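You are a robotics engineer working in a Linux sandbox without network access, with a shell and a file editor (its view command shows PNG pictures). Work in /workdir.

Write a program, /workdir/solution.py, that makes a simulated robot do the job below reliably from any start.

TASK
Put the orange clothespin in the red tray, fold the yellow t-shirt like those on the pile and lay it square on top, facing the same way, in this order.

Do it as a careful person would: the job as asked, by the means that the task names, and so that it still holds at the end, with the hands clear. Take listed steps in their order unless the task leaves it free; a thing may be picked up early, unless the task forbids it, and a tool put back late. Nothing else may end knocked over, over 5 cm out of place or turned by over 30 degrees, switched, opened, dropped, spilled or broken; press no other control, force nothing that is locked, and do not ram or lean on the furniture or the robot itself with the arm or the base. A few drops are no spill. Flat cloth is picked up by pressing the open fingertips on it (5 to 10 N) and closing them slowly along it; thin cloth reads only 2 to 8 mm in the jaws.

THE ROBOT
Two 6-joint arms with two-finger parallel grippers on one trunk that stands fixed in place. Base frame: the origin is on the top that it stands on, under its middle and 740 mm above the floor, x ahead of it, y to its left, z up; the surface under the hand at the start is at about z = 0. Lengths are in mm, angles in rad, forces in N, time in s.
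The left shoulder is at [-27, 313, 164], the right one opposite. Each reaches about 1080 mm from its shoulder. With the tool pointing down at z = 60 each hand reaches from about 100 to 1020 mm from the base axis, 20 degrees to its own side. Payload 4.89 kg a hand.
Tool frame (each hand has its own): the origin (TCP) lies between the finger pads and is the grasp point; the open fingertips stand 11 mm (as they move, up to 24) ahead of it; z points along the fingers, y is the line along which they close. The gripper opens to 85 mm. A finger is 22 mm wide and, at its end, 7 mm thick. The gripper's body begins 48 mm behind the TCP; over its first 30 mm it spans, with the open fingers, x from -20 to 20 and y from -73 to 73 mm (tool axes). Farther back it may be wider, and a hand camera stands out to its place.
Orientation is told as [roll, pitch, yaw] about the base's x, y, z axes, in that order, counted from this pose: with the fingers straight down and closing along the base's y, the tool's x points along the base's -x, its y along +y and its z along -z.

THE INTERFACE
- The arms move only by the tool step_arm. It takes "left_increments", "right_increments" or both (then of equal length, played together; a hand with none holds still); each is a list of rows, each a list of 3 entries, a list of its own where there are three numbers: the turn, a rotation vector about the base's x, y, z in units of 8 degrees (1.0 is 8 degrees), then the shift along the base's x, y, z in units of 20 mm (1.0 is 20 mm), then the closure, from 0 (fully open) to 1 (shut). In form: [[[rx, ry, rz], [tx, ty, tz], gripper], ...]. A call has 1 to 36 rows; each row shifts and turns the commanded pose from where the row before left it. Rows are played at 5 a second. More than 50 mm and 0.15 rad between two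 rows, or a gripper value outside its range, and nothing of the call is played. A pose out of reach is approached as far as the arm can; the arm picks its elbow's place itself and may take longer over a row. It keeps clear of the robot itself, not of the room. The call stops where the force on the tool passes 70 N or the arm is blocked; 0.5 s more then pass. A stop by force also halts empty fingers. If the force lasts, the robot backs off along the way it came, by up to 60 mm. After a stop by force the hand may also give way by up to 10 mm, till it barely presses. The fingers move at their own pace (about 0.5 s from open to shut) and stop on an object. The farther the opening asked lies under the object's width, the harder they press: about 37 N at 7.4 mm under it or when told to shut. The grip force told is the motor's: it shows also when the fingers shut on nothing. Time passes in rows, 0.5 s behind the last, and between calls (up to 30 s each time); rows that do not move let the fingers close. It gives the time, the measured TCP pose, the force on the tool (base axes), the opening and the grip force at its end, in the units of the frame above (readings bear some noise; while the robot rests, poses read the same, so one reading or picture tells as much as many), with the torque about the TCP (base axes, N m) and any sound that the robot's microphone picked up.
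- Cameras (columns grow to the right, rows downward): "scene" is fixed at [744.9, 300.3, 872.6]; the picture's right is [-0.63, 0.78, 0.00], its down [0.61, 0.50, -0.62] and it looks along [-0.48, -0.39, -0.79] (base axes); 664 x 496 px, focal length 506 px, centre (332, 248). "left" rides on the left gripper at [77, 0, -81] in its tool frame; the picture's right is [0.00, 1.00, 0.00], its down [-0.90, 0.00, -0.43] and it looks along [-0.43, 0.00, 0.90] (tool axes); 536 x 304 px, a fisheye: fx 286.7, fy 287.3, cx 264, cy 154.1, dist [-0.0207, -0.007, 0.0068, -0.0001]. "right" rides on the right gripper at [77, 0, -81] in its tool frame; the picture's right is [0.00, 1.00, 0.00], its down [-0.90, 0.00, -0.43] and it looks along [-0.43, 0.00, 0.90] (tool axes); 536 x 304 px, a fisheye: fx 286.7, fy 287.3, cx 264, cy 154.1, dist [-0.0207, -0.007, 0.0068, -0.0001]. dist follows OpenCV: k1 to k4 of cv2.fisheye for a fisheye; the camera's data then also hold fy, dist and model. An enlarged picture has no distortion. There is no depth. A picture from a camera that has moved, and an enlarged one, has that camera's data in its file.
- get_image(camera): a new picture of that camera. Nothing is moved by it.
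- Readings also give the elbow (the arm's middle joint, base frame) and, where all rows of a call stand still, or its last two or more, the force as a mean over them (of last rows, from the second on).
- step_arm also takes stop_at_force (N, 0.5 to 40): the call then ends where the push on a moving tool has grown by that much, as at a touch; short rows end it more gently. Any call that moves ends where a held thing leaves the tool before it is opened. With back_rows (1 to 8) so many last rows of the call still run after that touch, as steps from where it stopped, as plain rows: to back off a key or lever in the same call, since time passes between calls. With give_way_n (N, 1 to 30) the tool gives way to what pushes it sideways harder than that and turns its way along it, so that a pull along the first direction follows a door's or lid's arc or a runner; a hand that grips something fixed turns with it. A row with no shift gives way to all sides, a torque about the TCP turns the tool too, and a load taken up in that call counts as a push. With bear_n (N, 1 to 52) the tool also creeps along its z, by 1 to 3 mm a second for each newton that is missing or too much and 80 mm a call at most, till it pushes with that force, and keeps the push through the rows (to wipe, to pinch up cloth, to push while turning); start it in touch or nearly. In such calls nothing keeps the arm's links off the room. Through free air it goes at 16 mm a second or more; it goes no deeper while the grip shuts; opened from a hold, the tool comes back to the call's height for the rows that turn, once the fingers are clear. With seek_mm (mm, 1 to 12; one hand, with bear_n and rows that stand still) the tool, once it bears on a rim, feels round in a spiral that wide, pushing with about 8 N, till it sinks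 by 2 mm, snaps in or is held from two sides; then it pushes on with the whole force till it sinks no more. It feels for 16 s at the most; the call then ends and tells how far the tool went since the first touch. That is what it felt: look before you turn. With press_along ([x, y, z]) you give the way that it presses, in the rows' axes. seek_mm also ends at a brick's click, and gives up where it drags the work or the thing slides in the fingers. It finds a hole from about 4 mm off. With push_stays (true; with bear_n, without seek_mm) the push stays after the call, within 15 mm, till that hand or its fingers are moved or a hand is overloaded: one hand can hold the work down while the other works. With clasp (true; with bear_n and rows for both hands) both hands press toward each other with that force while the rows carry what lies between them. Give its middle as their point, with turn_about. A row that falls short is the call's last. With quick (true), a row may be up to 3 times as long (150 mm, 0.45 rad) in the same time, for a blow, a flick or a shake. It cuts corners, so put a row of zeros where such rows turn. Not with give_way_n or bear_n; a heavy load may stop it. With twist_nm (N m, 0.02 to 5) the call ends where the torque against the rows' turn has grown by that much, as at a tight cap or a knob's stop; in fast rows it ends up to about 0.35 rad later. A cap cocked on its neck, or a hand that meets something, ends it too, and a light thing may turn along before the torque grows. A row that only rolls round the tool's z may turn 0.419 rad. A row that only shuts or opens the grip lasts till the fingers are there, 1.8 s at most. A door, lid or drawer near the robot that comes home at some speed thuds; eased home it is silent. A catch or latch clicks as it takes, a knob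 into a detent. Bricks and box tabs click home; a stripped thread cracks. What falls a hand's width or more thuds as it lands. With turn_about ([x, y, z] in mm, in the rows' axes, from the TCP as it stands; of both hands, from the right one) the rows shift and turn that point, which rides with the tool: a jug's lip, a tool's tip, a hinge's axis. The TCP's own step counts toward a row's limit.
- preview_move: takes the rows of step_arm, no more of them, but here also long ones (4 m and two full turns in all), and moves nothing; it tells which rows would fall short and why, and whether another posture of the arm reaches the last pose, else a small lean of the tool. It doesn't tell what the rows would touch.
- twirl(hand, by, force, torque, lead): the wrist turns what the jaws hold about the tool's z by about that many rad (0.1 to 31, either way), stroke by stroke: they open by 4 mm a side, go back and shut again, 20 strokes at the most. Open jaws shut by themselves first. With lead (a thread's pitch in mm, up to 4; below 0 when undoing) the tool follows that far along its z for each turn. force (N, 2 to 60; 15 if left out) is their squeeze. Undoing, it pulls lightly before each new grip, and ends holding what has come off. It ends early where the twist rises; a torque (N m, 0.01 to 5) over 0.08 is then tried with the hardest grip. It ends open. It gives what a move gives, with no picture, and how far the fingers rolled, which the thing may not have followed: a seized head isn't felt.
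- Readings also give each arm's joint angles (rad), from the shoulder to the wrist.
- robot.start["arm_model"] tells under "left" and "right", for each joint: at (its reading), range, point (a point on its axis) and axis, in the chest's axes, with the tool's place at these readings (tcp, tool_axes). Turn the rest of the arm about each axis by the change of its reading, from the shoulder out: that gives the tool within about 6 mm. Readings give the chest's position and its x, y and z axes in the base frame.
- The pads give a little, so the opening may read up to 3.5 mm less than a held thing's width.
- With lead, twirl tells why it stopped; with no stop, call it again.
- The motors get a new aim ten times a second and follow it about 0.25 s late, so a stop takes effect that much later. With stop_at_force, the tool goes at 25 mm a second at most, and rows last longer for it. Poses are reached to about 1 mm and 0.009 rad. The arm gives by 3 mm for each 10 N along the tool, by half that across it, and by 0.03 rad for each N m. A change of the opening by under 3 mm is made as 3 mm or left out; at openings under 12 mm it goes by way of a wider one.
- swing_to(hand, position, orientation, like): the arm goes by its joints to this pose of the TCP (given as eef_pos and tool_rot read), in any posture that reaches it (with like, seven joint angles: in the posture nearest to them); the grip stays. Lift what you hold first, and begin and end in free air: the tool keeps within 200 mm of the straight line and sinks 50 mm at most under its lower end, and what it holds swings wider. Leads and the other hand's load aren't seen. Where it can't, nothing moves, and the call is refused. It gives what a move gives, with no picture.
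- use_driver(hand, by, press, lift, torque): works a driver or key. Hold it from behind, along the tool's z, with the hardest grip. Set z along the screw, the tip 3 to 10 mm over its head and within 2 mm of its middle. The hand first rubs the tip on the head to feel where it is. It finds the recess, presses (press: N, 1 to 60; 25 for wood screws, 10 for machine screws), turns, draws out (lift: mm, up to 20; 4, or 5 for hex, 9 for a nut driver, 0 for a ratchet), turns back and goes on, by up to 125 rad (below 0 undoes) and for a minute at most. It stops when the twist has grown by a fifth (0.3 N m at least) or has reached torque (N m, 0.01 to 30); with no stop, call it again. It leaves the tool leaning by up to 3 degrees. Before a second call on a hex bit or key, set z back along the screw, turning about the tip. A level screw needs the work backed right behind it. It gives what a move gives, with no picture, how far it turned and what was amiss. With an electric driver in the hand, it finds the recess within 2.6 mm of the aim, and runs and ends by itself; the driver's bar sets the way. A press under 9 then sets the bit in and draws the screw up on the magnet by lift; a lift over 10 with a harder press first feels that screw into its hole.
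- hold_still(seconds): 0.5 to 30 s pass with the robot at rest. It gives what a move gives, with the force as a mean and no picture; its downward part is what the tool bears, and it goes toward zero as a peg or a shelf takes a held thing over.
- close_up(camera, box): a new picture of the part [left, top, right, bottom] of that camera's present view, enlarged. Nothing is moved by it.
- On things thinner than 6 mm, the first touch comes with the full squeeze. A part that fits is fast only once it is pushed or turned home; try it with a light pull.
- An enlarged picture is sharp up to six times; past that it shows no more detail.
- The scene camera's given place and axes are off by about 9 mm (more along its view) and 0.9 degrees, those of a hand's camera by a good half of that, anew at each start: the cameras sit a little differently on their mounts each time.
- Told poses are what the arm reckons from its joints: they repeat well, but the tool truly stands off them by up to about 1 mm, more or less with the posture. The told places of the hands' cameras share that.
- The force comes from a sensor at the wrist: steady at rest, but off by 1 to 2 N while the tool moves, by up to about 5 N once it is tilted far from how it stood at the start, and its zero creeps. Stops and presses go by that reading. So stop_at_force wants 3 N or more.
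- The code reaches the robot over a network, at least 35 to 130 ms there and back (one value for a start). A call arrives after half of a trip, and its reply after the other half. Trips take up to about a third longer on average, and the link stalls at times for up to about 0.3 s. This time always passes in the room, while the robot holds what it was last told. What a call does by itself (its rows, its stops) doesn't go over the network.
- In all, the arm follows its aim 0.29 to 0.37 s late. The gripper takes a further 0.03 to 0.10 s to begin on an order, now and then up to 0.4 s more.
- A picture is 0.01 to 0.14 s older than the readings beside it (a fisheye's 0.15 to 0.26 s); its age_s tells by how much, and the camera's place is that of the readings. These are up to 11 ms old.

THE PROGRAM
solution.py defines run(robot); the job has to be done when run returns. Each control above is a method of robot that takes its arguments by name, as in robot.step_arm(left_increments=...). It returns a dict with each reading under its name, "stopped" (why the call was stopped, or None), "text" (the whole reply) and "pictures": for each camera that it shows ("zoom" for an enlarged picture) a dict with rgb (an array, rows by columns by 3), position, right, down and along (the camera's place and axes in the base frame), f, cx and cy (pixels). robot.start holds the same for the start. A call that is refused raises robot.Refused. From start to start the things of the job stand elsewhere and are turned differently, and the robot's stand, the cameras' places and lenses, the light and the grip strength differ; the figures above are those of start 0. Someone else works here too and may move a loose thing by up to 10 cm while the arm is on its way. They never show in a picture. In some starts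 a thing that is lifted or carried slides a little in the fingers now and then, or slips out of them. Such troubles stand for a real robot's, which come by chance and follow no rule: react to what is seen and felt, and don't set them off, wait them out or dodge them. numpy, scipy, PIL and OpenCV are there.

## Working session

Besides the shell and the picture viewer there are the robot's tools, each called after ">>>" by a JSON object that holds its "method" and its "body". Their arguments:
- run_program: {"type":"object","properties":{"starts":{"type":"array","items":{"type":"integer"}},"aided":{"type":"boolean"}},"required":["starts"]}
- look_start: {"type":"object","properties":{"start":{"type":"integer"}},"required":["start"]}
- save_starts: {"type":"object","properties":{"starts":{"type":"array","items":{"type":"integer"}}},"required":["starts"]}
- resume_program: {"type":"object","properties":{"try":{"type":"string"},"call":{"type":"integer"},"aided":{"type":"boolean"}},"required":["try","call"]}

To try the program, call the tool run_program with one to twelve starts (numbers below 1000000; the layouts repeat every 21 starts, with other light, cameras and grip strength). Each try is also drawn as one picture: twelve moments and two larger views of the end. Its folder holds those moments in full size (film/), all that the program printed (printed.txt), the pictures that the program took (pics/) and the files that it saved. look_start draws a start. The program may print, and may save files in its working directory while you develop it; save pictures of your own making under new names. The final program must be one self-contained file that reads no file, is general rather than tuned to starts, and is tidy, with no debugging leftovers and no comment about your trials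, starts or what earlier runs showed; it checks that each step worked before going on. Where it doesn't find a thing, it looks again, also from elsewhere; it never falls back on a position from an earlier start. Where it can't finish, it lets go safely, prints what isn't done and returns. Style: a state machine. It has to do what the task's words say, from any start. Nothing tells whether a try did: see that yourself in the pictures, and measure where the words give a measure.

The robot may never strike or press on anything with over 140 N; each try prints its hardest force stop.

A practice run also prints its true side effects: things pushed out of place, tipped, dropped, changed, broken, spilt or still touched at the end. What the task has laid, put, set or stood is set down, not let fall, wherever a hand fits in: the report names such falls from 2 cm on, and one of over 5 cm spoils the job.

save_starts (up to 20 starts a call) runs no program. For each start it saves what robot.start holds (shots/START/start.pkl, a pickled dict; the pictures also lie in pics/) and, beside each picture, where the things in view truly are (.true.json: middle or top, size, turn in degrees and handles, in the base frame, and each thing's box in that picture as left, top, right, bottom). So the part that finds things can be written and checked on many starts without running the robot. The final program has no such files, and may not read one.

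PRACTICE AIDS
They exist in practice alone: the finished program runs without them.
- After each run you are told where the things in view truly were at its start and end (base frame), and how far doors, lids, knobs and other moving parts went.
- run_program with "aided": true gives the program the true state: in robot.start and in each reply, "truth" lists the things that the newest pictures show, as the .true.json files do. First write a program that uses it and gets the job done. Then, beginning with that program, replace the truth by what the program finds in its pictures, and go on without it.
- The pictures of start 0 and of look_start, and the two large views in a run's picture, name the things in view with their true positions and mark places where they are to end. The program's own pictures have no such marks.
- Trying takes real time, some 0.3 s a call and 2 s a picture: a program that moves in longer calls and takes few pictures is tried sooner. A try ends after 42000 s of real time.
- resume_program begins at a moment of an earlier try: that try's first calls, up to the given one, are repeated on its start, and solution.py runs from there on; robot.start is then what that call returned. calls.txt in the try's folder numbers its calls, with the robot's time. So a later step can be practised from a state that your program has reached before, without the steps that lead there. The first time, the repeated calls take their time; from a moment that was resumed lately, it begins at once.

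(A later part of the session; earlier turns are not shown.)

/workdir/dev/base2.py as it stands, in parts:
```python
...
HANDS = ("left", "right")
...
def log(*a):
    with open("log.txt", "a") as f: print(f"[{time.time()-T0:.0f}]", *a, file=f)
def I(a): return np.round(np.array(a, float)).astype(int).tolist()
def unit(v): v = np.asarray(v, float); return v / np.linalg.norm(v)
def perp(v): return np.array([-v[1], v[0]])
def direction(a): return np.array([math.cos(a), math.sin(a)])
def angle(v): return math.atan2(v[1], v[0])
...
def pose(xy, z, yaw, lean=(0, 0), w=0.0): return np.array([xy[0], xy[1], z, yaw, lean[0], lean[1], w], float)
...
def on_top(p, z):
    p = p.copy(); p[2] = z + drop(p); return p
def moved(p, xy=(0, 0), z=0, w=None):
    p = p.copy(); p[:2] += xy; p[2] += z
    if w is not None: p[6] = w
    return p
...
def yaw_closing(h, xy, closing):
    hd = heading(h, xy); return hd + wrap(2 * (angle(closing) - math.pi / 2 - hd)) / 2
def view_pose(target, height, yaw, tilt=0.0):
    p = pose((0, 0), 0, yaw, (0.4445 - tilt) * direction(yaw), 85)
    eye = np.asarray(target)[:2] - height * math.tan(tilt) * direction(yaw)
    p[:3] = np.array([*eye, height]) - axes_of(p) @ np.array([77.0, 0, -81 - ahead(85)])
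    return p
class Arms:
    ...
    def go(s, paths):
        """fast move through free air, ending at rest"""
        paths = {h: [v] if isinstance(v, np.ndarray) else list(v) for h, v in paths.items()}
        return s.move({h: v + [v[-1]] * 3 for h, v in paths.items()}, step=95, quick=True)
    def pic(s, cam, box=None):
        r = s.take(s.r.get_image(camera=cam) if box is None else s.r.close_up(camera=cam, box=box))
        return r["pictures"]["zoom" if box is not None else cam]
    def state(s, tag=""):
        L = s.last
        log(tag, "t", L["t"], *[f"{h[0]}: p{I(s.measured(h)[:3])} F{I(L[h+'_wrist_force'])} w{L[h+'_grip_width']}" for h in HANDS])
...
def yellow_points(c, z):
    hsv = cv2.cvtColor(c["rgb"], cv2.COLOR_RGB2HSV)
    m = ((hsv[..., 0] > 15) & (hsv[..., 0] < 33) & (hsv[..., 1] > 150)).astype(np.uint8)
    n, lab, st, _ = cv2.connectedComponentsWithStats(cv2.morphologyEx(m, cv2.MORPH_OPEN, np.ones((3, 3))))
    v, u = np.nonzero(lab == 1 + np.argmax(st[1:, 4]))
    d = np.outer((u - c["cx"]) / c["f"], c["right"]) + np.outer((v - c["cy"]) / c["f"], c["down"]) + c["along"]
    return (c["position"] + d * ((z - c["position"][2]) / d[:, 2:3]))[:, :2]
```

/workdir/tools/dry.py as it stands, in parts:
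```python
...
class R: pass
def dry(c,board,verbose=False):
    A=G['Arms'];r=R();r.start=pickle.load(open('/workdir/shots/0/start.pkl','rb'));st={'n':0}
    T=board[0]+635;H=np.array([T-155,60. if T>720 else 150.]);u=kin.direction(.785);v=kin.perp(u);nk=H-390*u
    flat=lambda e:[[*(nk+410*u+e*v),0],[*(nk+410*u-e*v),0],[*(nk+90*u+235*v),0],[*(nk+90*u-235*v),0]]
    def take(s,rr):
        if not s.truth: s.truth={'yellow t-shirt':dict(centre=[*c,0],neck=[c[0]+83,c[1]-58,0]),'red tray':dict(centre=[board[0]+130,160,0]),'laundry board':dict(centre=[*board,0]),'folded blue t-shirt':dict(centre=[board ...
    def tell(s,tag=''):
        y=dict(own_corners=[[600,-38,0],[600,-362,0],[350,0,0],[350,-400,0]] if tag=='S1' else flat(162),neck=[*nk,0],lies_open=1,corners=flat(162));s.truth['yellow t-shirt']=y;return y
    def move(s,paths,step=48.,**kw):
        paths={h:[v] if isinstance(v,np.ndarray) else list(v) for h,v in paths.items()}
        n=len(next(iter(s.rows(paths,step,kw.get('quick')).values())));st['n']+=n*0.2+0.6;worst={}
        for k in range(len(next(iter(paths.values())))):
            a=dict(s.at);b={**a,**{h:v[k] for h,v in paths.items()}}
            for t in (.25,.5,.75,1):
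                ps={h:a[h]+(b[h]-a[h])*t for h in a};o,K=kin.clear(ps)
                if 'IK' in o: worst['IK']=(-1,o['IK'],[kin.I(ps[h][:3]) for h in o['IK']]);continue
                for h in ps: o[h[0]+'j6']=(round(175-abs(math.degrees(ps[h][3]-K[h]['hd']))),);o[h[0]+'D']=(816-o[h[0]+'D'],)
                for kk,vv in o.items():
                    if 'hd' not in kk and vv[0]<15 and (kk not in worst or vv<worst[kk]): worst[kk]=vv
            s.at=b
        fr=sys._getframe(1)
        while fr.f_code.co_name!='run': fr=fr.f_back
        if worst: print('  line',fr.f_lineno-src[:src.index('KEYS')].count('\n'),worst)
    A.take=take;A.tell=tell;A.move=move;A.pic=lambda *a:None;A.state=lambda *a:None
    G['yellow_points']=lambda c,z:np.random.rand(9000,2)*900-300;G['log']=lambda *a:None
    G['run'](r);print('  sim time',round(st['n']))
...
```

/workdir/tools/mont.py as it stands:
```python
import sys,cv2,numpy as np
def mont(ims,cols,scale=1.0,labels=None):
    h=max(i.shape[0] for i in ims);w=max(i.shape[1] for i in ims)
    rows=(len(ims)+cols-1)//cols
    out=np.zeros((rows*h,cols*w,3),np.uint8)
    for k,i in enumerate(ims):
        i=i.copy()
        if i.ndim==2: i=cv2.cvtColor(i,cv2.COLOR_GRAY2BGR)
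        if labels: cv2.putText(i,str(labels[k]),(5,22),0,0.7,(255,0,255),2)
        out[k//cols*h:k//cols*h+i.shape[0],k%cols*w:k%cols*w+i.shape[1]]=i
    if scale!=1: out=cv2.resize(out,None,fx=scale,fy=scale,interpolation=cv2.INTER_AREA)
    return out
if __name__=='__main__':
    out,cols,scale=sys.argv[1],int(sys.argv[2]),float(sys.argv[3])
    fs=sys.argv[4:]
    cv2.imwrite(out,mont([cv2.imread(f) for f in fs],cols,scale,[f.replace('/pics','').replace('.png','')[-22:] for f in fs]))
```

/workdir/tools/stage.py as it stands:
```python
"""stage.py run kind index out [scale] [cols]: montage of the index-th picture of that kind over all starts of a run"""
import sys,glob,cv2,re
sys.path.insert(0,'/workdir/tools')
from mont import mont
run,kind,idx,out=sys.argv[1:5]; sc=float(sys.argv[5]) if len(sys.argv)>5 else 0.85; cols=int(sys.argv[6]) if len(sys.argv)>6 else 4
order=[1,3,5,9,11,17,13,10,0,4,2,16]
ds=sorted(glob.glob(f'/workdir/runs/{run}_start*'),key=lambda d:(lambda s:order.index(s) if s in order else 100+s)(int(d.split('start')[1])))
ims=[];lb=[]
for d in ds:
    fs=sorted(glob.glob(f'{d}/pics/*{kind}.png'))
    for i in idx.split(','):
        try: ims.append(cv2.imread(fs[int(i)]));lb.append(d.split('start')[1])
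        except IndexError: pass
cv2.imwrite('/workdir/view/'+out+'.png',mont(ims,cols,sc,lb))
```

View /workdir/view/a.png

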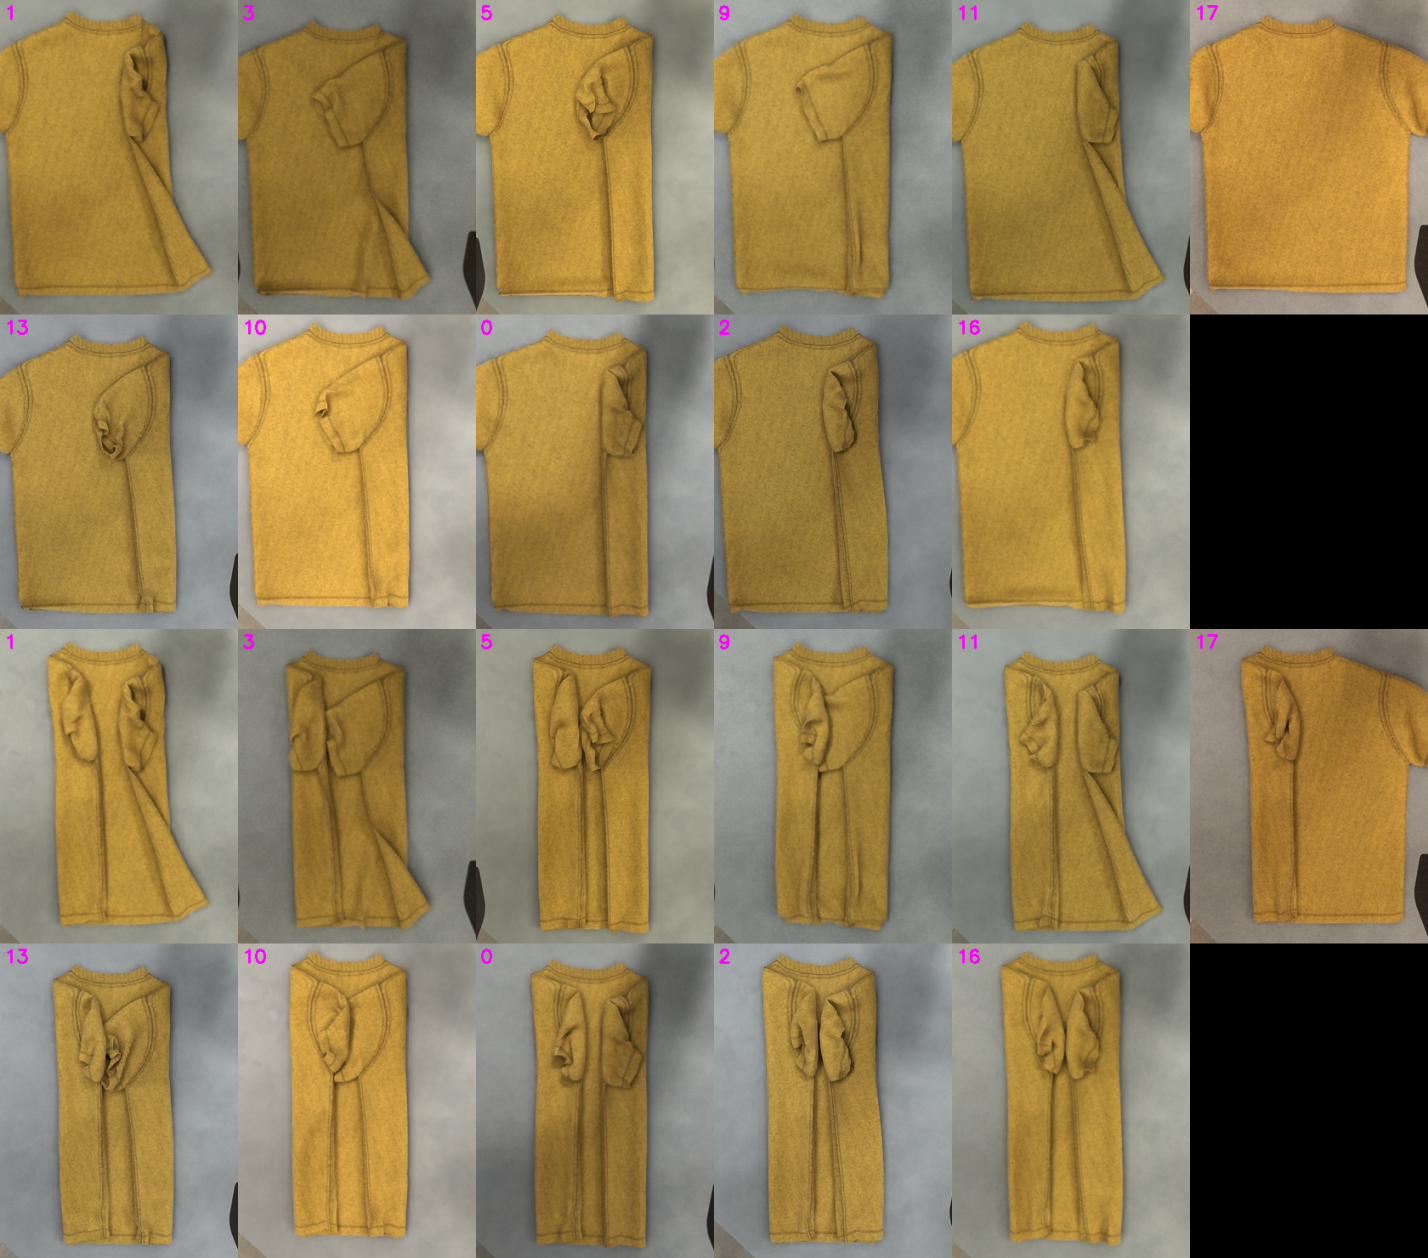

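```bash
cd /workdir && cat > dev/e6.py <<'E'
KEYS = {(505,-483):0, (496,-462):1, (513,-473):2, (496,-509):3, (493,-485):4, (502,-462):5, (474,-429):6, (461,-454):7, (425,-478):8, (334,-436):9, (445,-511):10, (480,-428):11}
BOX = [114, 4, 414, 304]
def seq(*ps): return {h: [p[h] for p in ps] for h in HANDS}
def two(f): return {h: f(h, s) for h, s in zip(HANDS, (1, -1))}
def jaws(inner, out, w0, yaw, H, press=2.0, slide=0.12):
    ps = []
    for w in np.linspace(w0, 0, math.ceil(w0 / 9.5) + 1):
        pitch = min(0.4, math.asin(min(1, H / max(w, 12))))
        ps.append(on_top(pose(inner + out * (slide * (w0 - w) + w / 2 * math.cos(pitch)), 0, yaw, pitch * out, w), -press))
    return ps
def pinch(a, g, above=120):
    n = max(len(v) for v in g.values()) + 1
    a.go({h: moved(v[0], z=above) for h, v in g.items()})
    a.move({h: [moved(v[0], z=z) for z in (42, 14, 5, 0, 0)] + (v[1:] + [v[-1]] * n)[:n - 1] for h, v in g.items()}, step=42); a.state(" shut")
def survey(a, at, height, yaw, tilt=0.15):
    a.go({"left": [moved(a.at["left"], (0, 20), 90), pose((480, 380), 300, 0, w=85)], "right": [moved(a.at["right"], z=90), view_pose(at, height, yaw, tilt)]})
    return a.pic("right", BOX)
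def run(robot):
    a = Arms(robot)
    y = a.truth["yellow t-shirt"]; c = np.array(y["centre"])[:2]; nk = np.array(y["neck"])[:2] - c
    V = min(KEYS.items(), key=lambda kv: np.hypot(*(c - kv[0])))[1]; LIFT, G, REL = V % 2, V // 2 % 3, V // 6; log("variant", V, "lift", LIFT, "grip", G, "release", REL)
    a.go({"left": [moved(a.at["left"], z=60), view_pose((260, 220), 560, 0)], "right": [moved(a.at["right"], z=60), view_pose((430, -330), 560, 0)]})
    for h in HANDS: a.pic(h)
    a.go({"left": [view_pose((230, 200), 470, -2.3), view_pose((60, 200), 470, -math.pi)], "right": [view_pose(c, 300, -1.6)] * 2}); a.pic("left", BOX); a.pic("right", BOX)
    board = np.array(a.truth["laundry board"]["centre"])[:2]; T = board[0] + 635
    pile = a.truth["folded blue t-shirt"]; log(board, pile)
    a.go({"left": [view_pose((230, 200), 470, -2.3), pose((400, -50), 300, -1.57, w=62)]})
    dl = angle(nk) - math.atan2(-58, 83); ex = direction(dl); ey = perp(ex)
    A = c - 33 * ex - 98 * ey; B = c - 28 * ex + 100 * ey
    g = {"right": pose(A, 0, dl - 1.57, -0.2 * ey, 62), "left": pose(B, 0, dl - 1.57, 0.35 * ey, 62)}
    pinch(a, {h: [on_top(moved(p, w=w), -1.5) for w in (62, 47, 31, 16, 0)] for h, p in g.items()}, 130)
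    y0 = -200
    def both(x, z, half): return {"left": pose((x, y0 + half), z, -1.57, (0, 0.45)), "right": pose((x, y0 - half), z, -1.57, (0, -0.45))}
    x1 = min(670, T - 45)
    a.move(seq({h: moved(a.at[h], z=60) for h in HANDS}, both(480, 400, 150), both(440, 400, 200))); a.state("up")
    a.move(seq(both(380, 390, 228), both(325, 310, 228), both(x1, 15, 228))); a.state("laid")
    a.move({h: [moved(a.at[h], w=45), moved(a.at[h], z=1, w=45), moved(a.at[h], (0, s * 30), 50, 45)] for h, s in zip(HANDS, (1, -1))})
    survey(a, np.array([x1 - 130, y0]), 560, 0); y = a.tell("S1")
    # hem lay
    own = np.array(y["own_corners"])[:, :2]; hem = sorted(own[:2], key=lambda p: -p[1]); v = unit(hem[0] - hem[1]); u = -perp(v)
    if np.linalg.norm(hem[0] - hem[1]) < 250: log("bad S1"); return
    pinch(a, {h: jaws(p + 27 * u - s * 14 * v, -u, 42, angle(u) - math.pi / 2, 1.0) for h, p, s in zip(HANDS, hem, (1, -1))})
    half = np.linalg.norm(a.at["left"][:2] - a.at["right"][:2]) / 2 + 2; mid = (a.at["left"][:2] + a.at["right"][:2]) / 2
    def hb(c, z, phi, ln): return {h: pose(c + s * half * perp(direction(phi)), z, phi - math.pi / 2, ln * direction(phi)) for h, s in zip(HANDS, (1, -1))}
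    p0 = angle(u); phi = math.radians(45); u2 = direction(phi)
    H = np.array([T - 155, 60.0 if T > 720 else 150.0]); S = H - (H @ u2 + 22) * u2
    top = np.array([330.0, mid[1]])
    if LIFT == 0: a.move(seq(hb(mid, 80, p0, 0), hb(top, 465, p0, 0.2)), step=40)
    else: a.move(seq(hb(mid + 30 * u, 100, p0, 0), hb(mid + 60 * u, 280, p0, 0), hb(top + 50 * u, 420, p0, 0), hb(top, 465, p0, 0.2)), step=40)
    a.state("hang"); a.pic("scene"); a.tell("hang")
    a.move(seq(hb(S, 465, phi, 0.5)), step=25); a.tell("turned")
    a.move(seq(hb(S + 35 * u2, 415, phi, 0.5), hb(H - 25 * u2, 35, phi, 0.25), hb(H, 13, phi, 0.2)), step=40)
    a.state("laid")
    a.move({h: [moved(a.at[h], w=30), moved(a.at[h], z=1, w=30), moved(a.at[h], 22 * u2, 40, 30)] for h in HANDS})
    mid = H - 200 * u2
    survey(a, mid, 580, phi); y = a.tell("S2")
    own = np.array(y["own_corners"])[:, :2]; neck = np.array(y["neck"])[:2]; hc = own[:2].mean(0); u = unit(hc - neck); v = perp(u)
    log("len", np.linalg.norm(hc - neck).round(), "own uv", I((own - neck) @ np.array([u, v]).T))
    if y["lies_open"] < 0.8: log("bad S2"); return
    E = 91
    for s in (1, -1):
        own = np.array(a.truth["yellow t-shirt"]["own_corners"])[:, :2]
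        if s == 1: idx = (np.argmax(own[:2] @ v), 2 + np.argmax(own[2:] @ v))
        else: idx = (1 - idx[0], 5 - idx[1])
        out = s * v
        P = (yellow_points(a.last["pictures"]["zoom"], 2) - neck) @ np.array([u, out]).T
        reach = np.percentile(P[np.abs(P[:, 0] - 105) < 11, 1], 99.7)
        pts = {"left": own[idx[0]] - 20 * u - 30 * out, "right": neck + 105 * u + (reach - 38) * out}
        pinch(a, {h: jaws(p, out, w, yaw_closing(h, p, out), H) for (h, p), w, H in zip(pts.items(), (44, 50), (1.0, 2.0))})
        paths = {}
        for h in HANDS:
            p = a.at[h][:2]; r = (p - neck) @ out - E - 3; cen = p - r * out
            paths[h] = [pose(cen + r * math.cos(t) * out, 3 + 0.88 * r * math.sin(t) + 9 * t / math.pi, a.at[h][3], a.at[h][4:6] * (1 - t / math.pi) - 0.3 * out * t / math.pi) for t in np.linspace(0, math.pi, 11)[1:]]
        a.move(paths); a.state("folded")
        a.move({h: [moved(a.at[h], -8 * out, 2, w=26), moved(a.at[h], -9 * out, 3, w=28), moved(a.at[h], -30 * out, 15, 28), moved(a.at[h], -40 * out, 50, 28)] for h in HANDS})
        cam = survey(a, mid, 540, phi, 0.1); y = a.tell("side")
        P = (yellow_points(cam, 5) - neck) @ np.array([u, v]).T
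        log("widths", [I(np.percentile(P[np.abs(P[:, 0] - k) < 10, 1], [0, 100])) for k in (40, 130, 220, 310, 380)], "u", I(np.percentile(P[:, 0], [0, 100])))
    # half fold
    own = np.array(y["own_corners"])[:, :2]; neck = np.array(y["neck"])[:2]; uh = ((own[:2] - neck) @ u).mean(); side = E - 22
    yaws = two(lambda h, s: angle(u) - s * math.pi / 2)
    pinch(a, two(lambda h, s: jaws(neck + (uh - 30) * u + s * side * v, u, 46, yaws[h], 3.0)))
    start = uh - 25; end = (55, 55, 40)[G]; r = (start - end) / 2; pts = two(lambda h, s: a.at[h][:2].copy())
    a.move(two(lambda h, s: [pose(pts[h] - r * (1 - math.cos(t)) * u, 5 + 0.85 * r * math.sin(t) + 18 * t / math.pi, yaws[h], 0.15 * s * v + (0.25 - 0.55 * t / math.pi) * u) for t in np.linspace(0, math.pi, 14)[1:]])); a.state("half")
    a.move({h: [moved(a.at[h], -6 * u, 2, w=26), moved(a.at[h], -7 * u, 3, w=28), moved(a.at[h], -25 * u, 45, 28)] for h in HANDS})
    cam = survey(a, neck + 100 * u, 420, phi, 0.05); y = a.tell("half")
    P = (yellow_points(cam, 15) - neck) @ np.array([u, v]).T; far = np.percentile(P[:, 0], 99.7)
    hem = ((np.array(y["own_corners"])[:2, :2] - neck) @ u).mean()
    log("u", I(np.percentile(P[:, 0], [0, 100])), "v", I(np.percentile(P[:, 1], [0, 100])), "own", I((np.array(y["own_corners"])[:, :2] - neck) @ np.array([u, v]).T), "neck", I((np.array(y["neck"])[:2] - neck) @ np.array([u, v]).T))
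    lo, hi = np.percentile(P[np.abs(P[:, 0] - 45) < 12, 1], [0.3, 99.7]); neck = neck + v * (lo + hi) / 2; side = (hi - lo) / 2 - 19
    # take by the collar-end corners
    IN = hem + 30; OUT = (-22, hem - 8, -22)[G]
    pinch(a, two(lambda h, s: jaws(neck + IN * u + s * side * v, -u, IN - OUT, yaws[h], (6, 4, 6)[G], 2.5, 0.15)))
    c0 = (a.at["left"][:2] + a.at["right"][:2]) / 2; half = side + 1; loop = far - (c0 - neck) @ u; log("loop", loop)
    pc = np.array(pile["centre"])[:2]; f = direction(math.radians(pile["yaw"] + 90)); f = f if f[0] > 0 else -f
    def hold(c, z, phi, rl, rr, pl, pr):
        d = direction(phi); n = perp(d)
        return {"left": pose(c + half * n, z, phi - math.pi / 2, pl * d - rl * n), "right": pose(c - half * n, z, phi + math.pi / 2, pr * d - rr * n)}
    pu = angle(u); pf = angle(f)
    a.move(seq(hold(c0 + 30 * u, 90, pu, .05, .2, -.2, -.2), hold(c0 + 140 * u, 200, pu, .05, .33, 0, 0), hold(c0 + 150 * u, 280, pu, .05, .33, 0, 0)), step=45); a.state("lifted"); a.tell("lifted")
    def over(d, z):
        pr = max(0.75, math.asin(min(0.93, (135 - pc[0] - d * f[0]) / 266)))
        return hold(pc + d * f, z, pf, 0.42, 0.08, 0.0, pr)
    a.move(seq(hold(np.array([330.0, 130.0]), 290, pf + 0.2, .15, .3, 0, .45), over(60, 280), over(-122, loop + 85)), step=40); a.pic("scene"); a.state("over"); a.tell("over")
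    dd = loop - 112
    a.move(seq(over(-120, loop + 50), over(-108, loop + 28), over(-35, 165), over(dd - 35, 112), over(dd, 74)), step=25); a.state("placed"); a.pic("scene"); a.tell("placed")
    if REL == 0: a.move({h: [moved(a.at[h], 5 * f, 3, 28), moved(a.at[h], 6 * f, 4, 30), moved(a.at[h], 45 * f, 30, 30), moved(a.at[h], 65 * f, 100, 30)] for h in HANDS}, step=30)
    else: a.move({h: [moved(a.at[h], 5 * f, 3, 28), moved(a.at[h], 6 * f, 4, 30), moved(a.at[h], 50 * f, 4, 30), moved(a.at[h], 70 * f, 30, 30), moved(a.at[h], 75 * f, 100, 30)] for h in HANDS}, step=25)
    a.go({"right": [moved(a.at["right"], (120, -120), 60), view_pose(pc + (0, 0), 260, 2.5, 0.85)], "left": [moved(a.at["left"], z=100), view_pose(pc + (120, 30), 470, -2.3)]})
    a.go({"left": view_pose(pc, 470, -math.pi)})
    a.pic("left", [164, 54, 364, 254]); a.pic("right", [164, 54, 364, 254]); a.pic("scene"); y = a.tell("end"); a.state("end")
    F = np.array([f, perp(f)]).T
    log("in pile frame: corners", I((np.array(y["corners"])[:, :2] - pc) @ F), "neck", I((np.array(y["neck"])[:2] - pc) @ F), "hem", I((np.array(y["own_corners"])[:2, :2] - pc) @ F), "top", y["top_z"])
E
cat dev/base2.py dev/e6.py > solution.py
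sed -i "s/own_corners=\[\[600,-38,0\],\[600,-362,0\]/own_corners=[[400,-38,0],[400,-362,0]/; s/if tag=='S1' else flat(162),neck/if tag=='S1' else [[*(nk+20*u),0]]*4 if tag=='half' else flat(162),top_z=0,neck/; s/A.pic=lambda \*a:None/A.pic=lambda s,*a:s.last.update(pictures={'zoom':0})/" tools/dry.py
python3 - <<'E'
s=open('/workdir/tools/dry.py').read()
s=s.replace("G['yellow_points']=lambda c,z:np.random.rand(9000,2)*900-300","G['yellow_points']=lambda c,z:nk+(np.random.rand(9000,2)*({2:(440,440),5:(440,180),15:(220,180)}[z])-(0,{2:220}.get(z,90)))@np.array([u,v])")
open('/workdir/tools/dry.py','w').write(s)
E
python3 tools/dry.py
```

```text
(505, -483) (160, 205)
  line 93 {'arms': (10, 'w2', 'w1')}
  sim time 101
(496, -462) (156, 181)
  line 93 {'arms': (11, 'w2', 'w1')}
  sim time 102
(513, -473) (141, 213)
  line 93 {'arms': (14, 'w2', 'w1')}
  sim time 101
(496, -509) (160, 205)
  line 93 {'arms': (14, 'w2', 'w1')}
  sim time 101
(334, -436) (35, 215)
  line 31 {'arms': (14, 'kn', 'link')}
  line 31 {'arms': (6, 'kn', 'link')}
  line 51 {'lpole': (13, 'cam')}
  line 104 {'rpole': (9, 'cam')}
  line 106 {'rpole': (7, 'cam'), 'lself': (10, 'cam', 'link')}
  line 108 {'lself': (11, 'cam', 'link')}
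  sim time 101
```

>>> {"method": "run_program", "body": {"starts": [1,3,5,9,11,17,13,10,0,4,2,16], "aided": true}}

```text
start 1: the program ran to its end; ended at 126 s after 54 calls; force stops 0; side effects: none; picture: runs/012_start1/film.png
truly, at the start (base frame, mm): orange clothespin middle [332.0, 258.0, 19.0], turned -35.0 degrees; red tray inside top [286.0, 151.0, 15.0], turned -89.0 degrees; yellow t-shirt middle [505.0, -483.0, 28.0], its own corners (two of the hem, then the upper outer ends) [[441.0, -474.0, 2.0], [481.0, -557.0, 2.0], [514.0, -580.0, 1.0], [451.0, -408.0, 1.0]], the middle of its top edge [607.0, -490.0, 2.0], 21% lying open; red tray middle [286.0, 151.0, 26.0], turned -89.0 degrees
truly, at the end (base frame, mm): orange clothespin middle [332.0, 258.0, 19.0], turned -35.0 degrees; red tray inside top [286.0, 151.0, 15.0], turned -89.0 degrees; yellow t-shirt middle [68.0, 182.0, 73.0], its own corners (two of the hem, then the upper outer ends) [[177.0, 218.0, 62.0], [183.0, 147.0, 73.0], [78.0, 220.0, 66.0], [51.0, 174.0, 73.0]], the middle of its top edge [113.0, 108.0, 86.0], 28% lying open; red tray middle [286.0, 151.0, 26.0], turned -89.0 degrees; folded blue t-shirt middle [102.0, 195.0, 42.0], turned -88.0 degrees; laundry board middle [157.0, 199.0, 6.0], turned -89.0 degrees; folded green t-shirt middle [100.0, 199.0, 21.0], turned -90.0 degrees

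start 3: the program ran to its end; ended at 111 s after 54 calls; force stops 0; side effects: none; picture: runs/012_start3/film.png
truly, at the start (base frame, mm): orange clothespin middle [280.0, 365.0, 8.0], turned 152.0 degrees; red tray inside top [318.0, 188.0, 15.0], turned 160.0 degrees; yellow t-shirt middle [496.0, -462.0, 28.0], its own corners (two of the hem, then the upper outer ends) [[431.0, -450.0, 2.0], [468.0, -534.0, 2.0], [501.0, -558.0, 1.0], [444.0, -384.0, 1.0]], the middle of its top edge [597.0, -473.0, 2.0], 20% lying open; canning lid middle [480.0, 680.0, 211.0], turned -10.0 degrees; canning lid middle [380.0, 680.0, 211.0], turned -10.0 degrees; empty can middle [565.0, 670.0, 161.0], turned 10.0 degrees; new apple sauce jar middle [480.0, 680.0, 157.0], turned -10.0 degrees; new plum jam jar middle [380.0, 680.0, 157.0], turned -10.0 degrees; empty can middle [640.0, 670.0, 161.0], turned -30.0 degrees; empty can middle [640.0, 755.0, 161.0], turned 50.0 degrees
truly, at the end (base frame, mm): orange clothespin middle [280.0, 365.0, 8.0], turned 152.0 degrees; red tray inside top [318.0, 188.0, 15.0], turned 160.0 degrees; yellow t-shirt middle [96.0, 211.0, 66.0], its own corners (two of the hem, then the upper outer ends) [[199.0, 243.0, 69.0], [201.0, 171.0, 72.0], [104.0, 250.0, 60.0], [102.0, 202.0, 61.0]], the middle of its top edge [192.0, 215.0, 68.0], 27% lying open; red tray middle [318.0, 188.0, 26.0], turned 160.0 degrees; folded blue t-shirt middle [105.0, 202.0, 42.0], turned -89.0 degrees; laundry board middle [160.0, 205.0, 6.0], turned -90.0 degrees; folded green t-shirt middle [103.0, 205.0, 21.0], turned -91.0 degrees

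start 5: the program ran to its end; ended at 116 s after 54 calls; force stops 0; side effects: none; picture: runs/012_start5/film.png
truly, at the start (base frame, mm): orange clothespin middle [294.0, 262.0, 19.0], turned -108.0 degrees; red tray inside top [288.0, 155.0, 15.0], turned -90.0 degrees; yellow t-shirt middle [513.0, -473.0, 28.0], its own corners (two of the hem, then the upper outer ends) [[451.0, -452.0, 2.0], [475.0, -540.0, 2.0], [505.0, -569.0, 1.0], [473.0, -388.0, 1.0]], the middle of its top edge [612.0, -498.0, 2.0], 21% lying open; red tray middle [288.0, 155.0, 26.0], turned -90.0 degrees
truly, at the end (base frame, mm): orange clothespin middle [294.0, 262.0, 19.0], turned -108.0 degrees; red tray inside top [288.0, 155.0, 15.0], turned -90.0 degrees; yellow t-shirt middle [84.0, 179.0, 73.0], its own corners (two of the hem, then the upper outer ends) [[183.0, 232.0, 70.0], [204.0, 157.0, 66.0], [72.0, 210.0, 64.0], [79.0, 154.0, 81.0]], the middle of its top edge [133.0, 126.0, 87.0], 28% lying open; red tray middle [288.0, 155.0, 26.0], turned -90.0 degrees; folded blue t-shirt middle [105.0, 202.0, 42.0], turned -89.0 degrees; laundry board middle [160.0, 205.0, 6.0], turned -90.0 degrees; folded green t-shirt middle [103.0, 205.0, 21.0], turned -91.0 degrees

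start 9: the program ran to its end; ended at 114 s after 54 calls; force stops 0; side effects: none; picture: runs/012_start9/film.png
truly, at the start (base frame, mm): orange clothespin middle [353.0, 222.0, 8.0], turned -176.0 degrees; red tray inside top [282.0, 125.0, 15.0], turned -93.0 degrees; yellow t-shirt middle [496.0, -509.0, 28.0], its own corners (two of the hem, then the upper outer ends) [[431.0, -500.0, 2.0], [471.0, -583.0, 2.0], [505.0, -605.0, 1.0], [441.0, -433.0, 1.0]], the middle of its top edge [597.0, -516.0, 2.0], 20% lying open; red tray middle [282.0, 125.0, 26.0], turned -93.0 degrees
truly, at the end (base frame, mm): orange clothespin middle [353.0, 222.0, 8.0], turned -176.0 degrees; red tray inside top [282.0, 125.0, 15.0], turned -93.0 degrees; yellow t-shirt middle [119.0, 157.0, 68.0], its own corners (two of the hem, then the upper outer ends) [[139.0, 247.0, 84.0], [158.0, 140.0, 86.0], [130.0, 68.0, 71.0], [182.0, 138.0, 67.0]], the middle of its top edge [186.0, 57.0, 19.0], 24% lying open; red tray middle [282.0, 125.0, 26.0], turned -93.0 degrees; folded blue t-shirt middle [101.0, 181.0, 42.0], turned -91.0 degrees; laundry board middle [156.0, 181.0, 6.0], turned -93.0 degrees; folded green t-shirt middle [100.0, 182.0, 21.0], turned -94.0 degrees

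start 11: the program ran to its end; ended at 115 s after 54 calls; force stops 0; side effects: none; picture: runs/012_start11/film.png
truly, at the start (base frame, mm): orange clothespin middle [283.0, 317.0, 15.0], turned -129.0 degrees; red tray inside top [309.0, 174.0, 15.0], turned 175.0 degrees; yellow t-shirt middle [493.0, -485.0, 28.0], its own corners (two of the hem, then the upper outer ends) [[428.0, -485.0, 2.0], [479.0, -561.0, 2.0], [516.0, -579.0, 1.0], [428.0, -418.0, 1.0]], the middle of its top edge [595.0, -477.0, 2.0], 21% lying open; red tray middle [309.0, 174.0, 26.0], turned 175.0 degrees
truly, at the end (base frame, mm): orange clothespin middle [283.0, 317.0, 15.0], turned -128.0 degrees; red tray inside top [309.0, 174.0, 15.0], turned 175.0 degrees; yellow t-shirt middle [130.0, 170.0, 69.0], its own corners (two of the hem, then the upper outer ends) [[165.0, 222.0, 67.0], [203.0, 127.0, 100.0], [147.0, 155.0, 60.0], [147.0, 163.0, 76.0]], the middle of its top edge [223.0, 140.0, 19.0], 24% lying open; red tray middle [309.0, 174.0, 26.0], turned 175.0 degrees; folded blue t-shirt middle [104.0, 192.0, 42.0], turned -89.0 degrees; laundry board middle [159.0, 195.0, 6.0], turned -90.0 degrees; folded green t-shirt middle [102.0, 195.0, 21.0], turned -92.0 degrees

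start 17: the program ran to its end; ended at 116 s after 54 calls; force stops 0; side effects: none; picture: runs/012_start17/film.png
truly, at the start (base frame, mm): orange clothespin middle [301.0, 363.0, 8.0], turned -174.0 degrees; red tray inside top [339.0, 190.0, 15.0], turned 85.0 degrees; yellow t-shirt middle [502.0, -462.0, 28.0], its own corners (two of the hem, then the upper outer ends) [[437.0, -458.0, 2.0], [483.0, -537.0, 2.0], [519.0, -557.0, 1.0], [442.0, -391.0, 1.0]], the middle of its top edge [604.0, -461.0, 2.0], 20% lying open; empty can middle [565.0, 670.0, 161.0], turned 10.0 degrees; canning lid middle [480.0, 680.0, 211.0], turned -10.0 degrees; empty can middle [640.0, 670.0, 161.0], turned -30.0 degrees; new apple sauce jar middle [480.0, 680.0, 157.0], turned -10.0 degrees; canning lid middle [380.0, 680.0, 211.0], turned -10.0 degrees; empty can middle [640.0, 755.0, 161.0], turned 50.0 degrees; new plum jam jar middle [380.0, 680.0, 157.0], turned -10.0 degrees
truly, at the end (base frame, mm): orange clothespin middle [301.0, 363.0, 8.0], turned -174.0 degrees; red tray inside top [339.0, 190.0, 15.0], turned 85.0 degrees; yellow t-shirt middle [143.0, 163.0, 67.0], its own corners (two of the hem, then the upper outer ends) [[188.0, 221.0, 79.0], [189.0, 146.0, 98.0], [176.0, 139.0, 62.0], [187.0, 140.0, 68.0]], the middle of its top edge [245.0, 143.0, 13.0], 24% lying open; red tray middle [339.0, 190.0, 26.0], turned 85.0 degrees; folded blue t-shirt middle [103.0, 183.0, 42.0], turned -88.0 degrees; laundry board middle [159.0, 187.0, 6.0], turned -89.0 degrees; folded green t-shirt middle [102.0, 187.0, 21.0], turned -91.0 degrees

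start 13: the program ran to its end; ended at 123 s after 54 calls; force stops 0; side effects: none; picture: runs/012_start13/film.png
truly, at the start (base frame, mm): orange clothespin middle [257.0, 260.0, 19.0], turned 172.0 degrees; red tray inside top [368.0, 240.0, 11.0], turned 62.0 degrees; yellow t-shirt middle [474.0, -429.0, 28.0], its own corners (two of the hem, then the upper outer ends) [[413.0, -406.0, 2.0], [434.0, -495.0, 2.0], [462.0, -525.0, 1.0], [438.0, -343.0, 1.0]], the middle of its top edge [572.0, -458.0, 2.0], 20% lying open; red tray middle [369.0, 240.0, 22.0], turned 62.0 degrees
truly, at the end (base frame, mm): orange clothespin middle [257.0, 260.0, 19.0], turned 172.0 degrees; red tray inside top [366.0, 245.0, 11.0], turned 73.0 degrees; yellow t-shirt middle [89.0, 211.0, 66.0], its own corners (two of the hem, then the upper outer ends) [[194.0, 238.0, 65.0], [194.0, 175.0, 72.0], [125.0, 202.0, 69.0], [51.0, 238.0, 60.0]], the middle of its top edge [186.0, 211.0, 67.0], 28% lying open; folded blue t-shirt middle [98.0, 199.0, 42.0], turned -88.0 degrees; laundry board middle [153.0, 203.0, 6.0], turned -89.0 degrees; folded green t-shirt middle [97.0, 203.0, 21.0], turned -90.0 degrees; red tray middle [367.0, 245.0, 22.0], turned 73.0 degrees

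start 10: the program ran to its end; ended at 114 s after 54 calls; force stops 0; side effects: none; picture: runs/012_start10/film.png
truly, at the start (base frame, mm): orange clothespin middle [345.0, 330.0, 15.0], turned 147.0 degrees; red tray inside top [333.0, 203.0, 15.0], turned 14.0 degrees; yellow t-shirt middle [461.0, -454.0, 28.0], its own corners (two of the hem, then the upper outer ends) [[396.0, -455.0, 2.0], [449.0, -530.0, 2.0], [485.0, -548.0, 1.0], [395.0, -388.0, 1.0]], the middle of its top edge [563.0, -445.0, 2.0], 20% lying open; red tray middle [333.0, 203.0, 26.0], turned 14.0 degrees
truly, at the end (base frame, mm): orange clothespin middle [345.0, 330.0, 15.0], turned 147.0 degrees; red tray inside top [333.0, 203.0, 15.0], turned 14.0 degrees; yellow t-shirt middle [81.0, 207.0, 69.0], its own corners (two of the hem, then the upper outer ends) [[206.0, 232.0, 66.0], [183.0, 156.0, 61.0], [75.0, 249.0, 61.0], [73.0, 165.0, 76.0]], the middle of its top edge [174.0, 209.0, 63.0], 26% lying open; red tray middle [333.0, 203.0, 26.0], turned 14.0 degrees; folded blue t-shirt middle [105.0, 202.0, 42.0], turned -89.0 degrees; laundry board middle [160.0, 205.0, 6.0], turned -90.0 degrees; folded green t-shirt middle [103.0, 205.0, 21.0], turned -91.0 degrees

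start 0: the program ran to its end; ended at 110 s after 54 calls; force stops 0; side effects: none; picture: runs/012_start0/film.png
truly, at the start (base frame, mm): orange clothespin middle [370.0, 253.0, 8.0], turned 159.0 degrees; red tray inside top [288.0, 155.0, 15.0], turned -90.0 degrees; yellow t-shirt middle [425.0, -478.0, 28.0], its own corners (two of the hem, then the upper outer ends) [[374.0, -437.0, 2.0], [365.0, -528.0, 2.0], [383.0, -566.0, 1.0], [416.0, -385.0, 1.0]], the middle of its top edge [508.0, -536.0, 2.0], 20% lying open; red tray middle [288.0, 155.0, 26.0], turned -90.0 degrees
truly, at the end (base frame, mm): orange clothespin middle [370.0, 253.0, 8.0], turned 159.0 degrees; red tray inside top [288.0, 155.0, 15.0], turned -90.0 degrees; yellow t-shirt middle [80.0, 190.0, 73.0], its own corners (two of the hem, then the upper outer ends) [[194.0, 224.0, 72.0], [194.0, 169.0, 70.0], [89.0, 236.0, 58.0], [86.0, 158.0, 79.0]], the middle of its top edge [130.0, 125.0, 82.0], 26% lying open; red tray middle [288.0, 155.0, 26.0], turned -90.0 degrees; folded blue t-shirt middle [105.0, 202.0, 42.0], turned -89.0 degrees; laundry board middle [160.0, 205.0, 6.0], turned -90.0 degrees; folded green t-shirt middle [103.0, 205.0, 21.0], turned -91.0 degrees

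start 4: the program ran to its end; ended at 23 s after 14 calls; force stops 0; side effects: none; picture: runs/012_start4/film.png
truly, at the start (base frame, mm): orange clothespin middle [188.0, 341.0, 8.0], turned 80.0 degrees; red tray inside top [218.0, 191.0, 15.0], turned 100.0 degrees; yellow t-shirt middle [334.0, -436.0, 28.0], its own corners (two of the hem, then the upper outer ends) [[274.0, -409.0, 2.0], [289.0, -500.0, 2.0], [315.0, -531.0, 1.0], [303.0, -348.0, 1.0]], the middle of its top edge [429.0, -472.0, 2.0], 21% lying open; canning lid middle [380.0, 680.0, 211.0], turned -10.0 degrees; empty can middle [465.0, 670.0, 161.0], turned 10.0 degrees; empty can middle [540.0, 670.0, 161.0], turned -30.0 degrees; canning lid middle [280.0, 680.0, 211.0], turned -10.0 degrees; new apple sauce jar middle [380.0, 680.0, 157.0], turned -10.0 degrees; new plum jam jar middle [280.0, 680.0, 157.0], turned -10.0 degrees; empty can middle [540.0, 755.0, 161.0], turned 50.0 degrees
truly, at the end (base frame, mm): orange clothespin middle [188.0, 341.0, 8.0], turned 80.0 degrees; red tray inside top [218.0, 191.0, 15.0], turned 100.0 degrees; yellow t-shirt middle [334.0, -436.0, 28.0], its own corners (two of the hem, then the upper outer ends) [[274.0, -409.0, 2.0], [289.0, -500.0, 2.0], [315.0, -531.0, 1.0], [303.0, -348.0, 1.0]], the middle of its top edge [429.0, -472.0, 2.0], 21% lying open; empty can middle [465.0, 670.0, 161.0], turned 10.0 degrees; empty can middle [540.0, 670.0, 161.0], turned -30.0 degrees; canning lid middle [380.0, 680.0, 211.0], turned -10.0 degrees; new apple sauce jar middle [380.0, 680.0, 157.0], turned -10.0 degrees; canning lid middle [280.0, 680.0, 211.0], turned -10.0 degrees; new plum jam jar middle [280.0, 680.0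, 157.0], turned -10.0 degrees; empty can middle [540.0, 755.0, 161.0], turned 50.0 degrees; red tray middle [218.0, 191.0, 26.0], turned 100.0 degrees
truly, parts that move: fabric dyes drawer slides from 0 (shut) to 241 (open) mm: 0 at the start, 0 to 0 on the way, 0 at the end; cedar blocks drawer slides from 0 (shut) to 241 (open) mm: 0 at the start, 0 to 0 on the way, 0 at the end

start 2: the program ran to its end; ended at 119 s after 54 calls; force stops 0; side effects: wj tee is still touched; picture: runs/012_start2/film.png
truly, at the start (base frame, mm): orange clothespin middle [293.0, 303.0, 19.0], turned -105.0 degrees; red tray inside top [263.0, 149.0, 15.0], turned -96.0 degrees; yellow t-shirt middle [445.0, -511.0, 28.0], its own corners (two of the hem, then the upper outer ends) [[392.0, -473.0, 2.0], [390.0, -565.0, 2.0], [409.0, -601.0, 1.0], [431.0, -419.0, 1.0]], the middle of its top edge [532.0, -563.0, 2.0], 21% lying open; canning lid middle [430.0, 630.0, 211.0], turned -10.0 degrees; empty can middle [515.0, 620.0, 161.0], turned 10.0 degrees; canning lid middle [330.0, 630.0, 211.0], turned -10.0 degrees; new apple sauce jar middle [430.0, 630.0, 157.0], turned -10.0 degrees; empty can middle [590.0, 620.0, 161.0], turned -30.0 degrees; new plum jam jar middle [330.0, 630.0, 157.0], turned -10.0 degrees; empty can middle [590.0, 705.0, 161.0], turned 50.0 degrees; jar sealer pump middle [185.0, 750.0, 256.0], slid to -0.0 (shut 0.0, open 40.0)
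truly, at the end (base frame, mm): orange clothespin middle [293.0, 303.0, 19.0], turned -105.0 degrees; red tray inside top [263.0, 149.0, 15.0], turned -96.0 degrees; yellow t-shirt middle [60.0, 241.0, 69.0], its own corners (two of the hem, then the upper outer ends) [[191.0, 240.0, 79.0], [169.0, 183.0, 68.0], [67.0, 248.0, 64.0], [36.0, 209.0, 71.0]], the middle of its top edge [139.0, 260.0, 78.0], 28% lying open; red tray middle [263.0, 149.0, 26.0], turned -96.0 degrees; laundry board middle [141.0, 213.0, 6.0], turned -96.0 degrees; folded blue t-shirt middle [86.0, 216.0, 42.0], turned -95.0 degrees; folded green t-shirt middle [84.0, 215.0, 21.0], turned -98.0 degrees
truly, parts that move: jar sealer pump slides from 0 (shut) to 40 (open) mm: -0 at the start, -0 to -0 on the way, -0 at the end; jar sealer head slides from 0 (shut) to 36 (open) mm: 0.2 at the start, 0.2 to 0.2 on the way, 0.2 at the end

start 16: the program ran to its end; ended at 117 s after 54 calls; force stops 0; side effects: none; picture: runs/012_start16/film.png
truly, at the start (base frame, mm): orange clothespin middle [276.0, 321.0, 15.0], turned 161.0 degrees; red tray inside top [283.0, 139.0, 15.0], turned -94.0 degrees; yellow t-shirt middle [480.0, -428.0, 28.0], its own corners (two of the hem, then the upper outer ends) [[427.0, -390.0, 2.0], [424.0, -481.0, 2.0], [444.0, -517.0, 1.0], [466.0, -335.0, 1.0]], the middle of its top edge [567.0, -481.0, 2.0], 20% lying open; red tray middle [283.0, 139.0, 26.0], turned -94.0 degrees
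truly, at the end (base frame, mm): orange clothespin middle [276.0, 322.0, 15.0], turned 161.0 degrees; red tray inside top [283.0, 139.0, 15.0], turned -94.0 degrees; yellow t-shirt middle [110.0, 157.0, 64.0], its own corners (two of the hem, then the upper outer ends) [[185.0, 215.0, 68.0], [180.0, 153.0, 91.0], [83.0, 77.0, 54.0], [150.0, 128.0, 67.0]], the middle of its top edge [165.0, 64.0, 2.0], 26% lying open; red tray middle [283.0, 139.0, 26.0], turned -94.0 degrees; folded blue t-shirt middle [104.0, 198.0, 42.0], turned -93.0 degrees; laundry board middle [159.0, 197.0, 6.0], turned -94.0 degrees; folded green t-shirt middle [102.0, 198.0, 21.0], turned -95.0 degrees
```

```bash
cd /workdir && python3 tools/stage.py 012 zoom 2 a 0.42 6; python3 tools/stage.py 012 zoom 3 b 0.42 6; python3 - <<'E'
import cv2,numpy as np
cv2.imwrite('/workdir/view/a.png',np.vstack([cv2.imread('/workdir/view/a.png'),cv2.imread('/workdir/view/b.png')]))
E
cat runs/012_start4/log.txt | cut -c1-260; grep -c "STOP\|SHORT" runs/012_start*/log.txt | tr '\n' ' '
```

```text
[0] variant 9 lift 1 grip 1 release 1
[9] [ 60. 205.] {'name': 'folded blue t-shirt', 'centre': [5.0, 202.0, 42.0], 'size': [189.0, 229.0, 21.0], 'yaw': -89.0, 'tilt': 0, 'foot_top_z': [32.0, 53.0]}
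[13] SHORT left 71 0.09 [282, -346, 132] ['left hand out of reach, approached as far as the arm can: row 4 (row 4: the arm would meet the other arm; short by 71.0 mm and 0.087 rad)']
[14] STOP stopped in row 1 (left hand): the arm was blocked (arm near the other arm); the commanded pose is now the meas
[14]  shut t 11.3 l: p[306, -286, 165] F[0, 1, 0] w62.2 r: p[326, -532, 135] F[1, 1, 0] w62.5
[18] up t 14.5 l: p[440, -2, 395] F[0, 1, 0] w0.0 r: p[440, -398, 395] F[2, 1, 0] w0.0
[23] laid t 18.2 l: p[650, 26, 9] F[0, 1, 0] w0.0 r: p[649, -426, 9] F[2, 1, 0] w0.0
[28] S1 own [[274, -409, 2], [289, -500, 2], [315, -531, 1], [303, -348, 1]] neck [429, -472, 2] open 0.21 top 73.0 corners [[302, -544], [442, -502], [353, -339], [255, -346]]
[28] bad S1
runs/012_start0/log.txt:0 runs/012_start1/log.txt:0 runs/012_start10/log.txt:0 runs/012_start11/log.txt:0 runs/012_start13/log.txt:0 runs/012_start16/log.txt:0 runs/012_start17/log.txt:0 runs/012_start2/log.txt:0 runs/012_start3/log.txt:0 runs/012_start4/log.txt:2 runs/012_start5/log.txt:0 runs/012_start9/log.txt:0 
```

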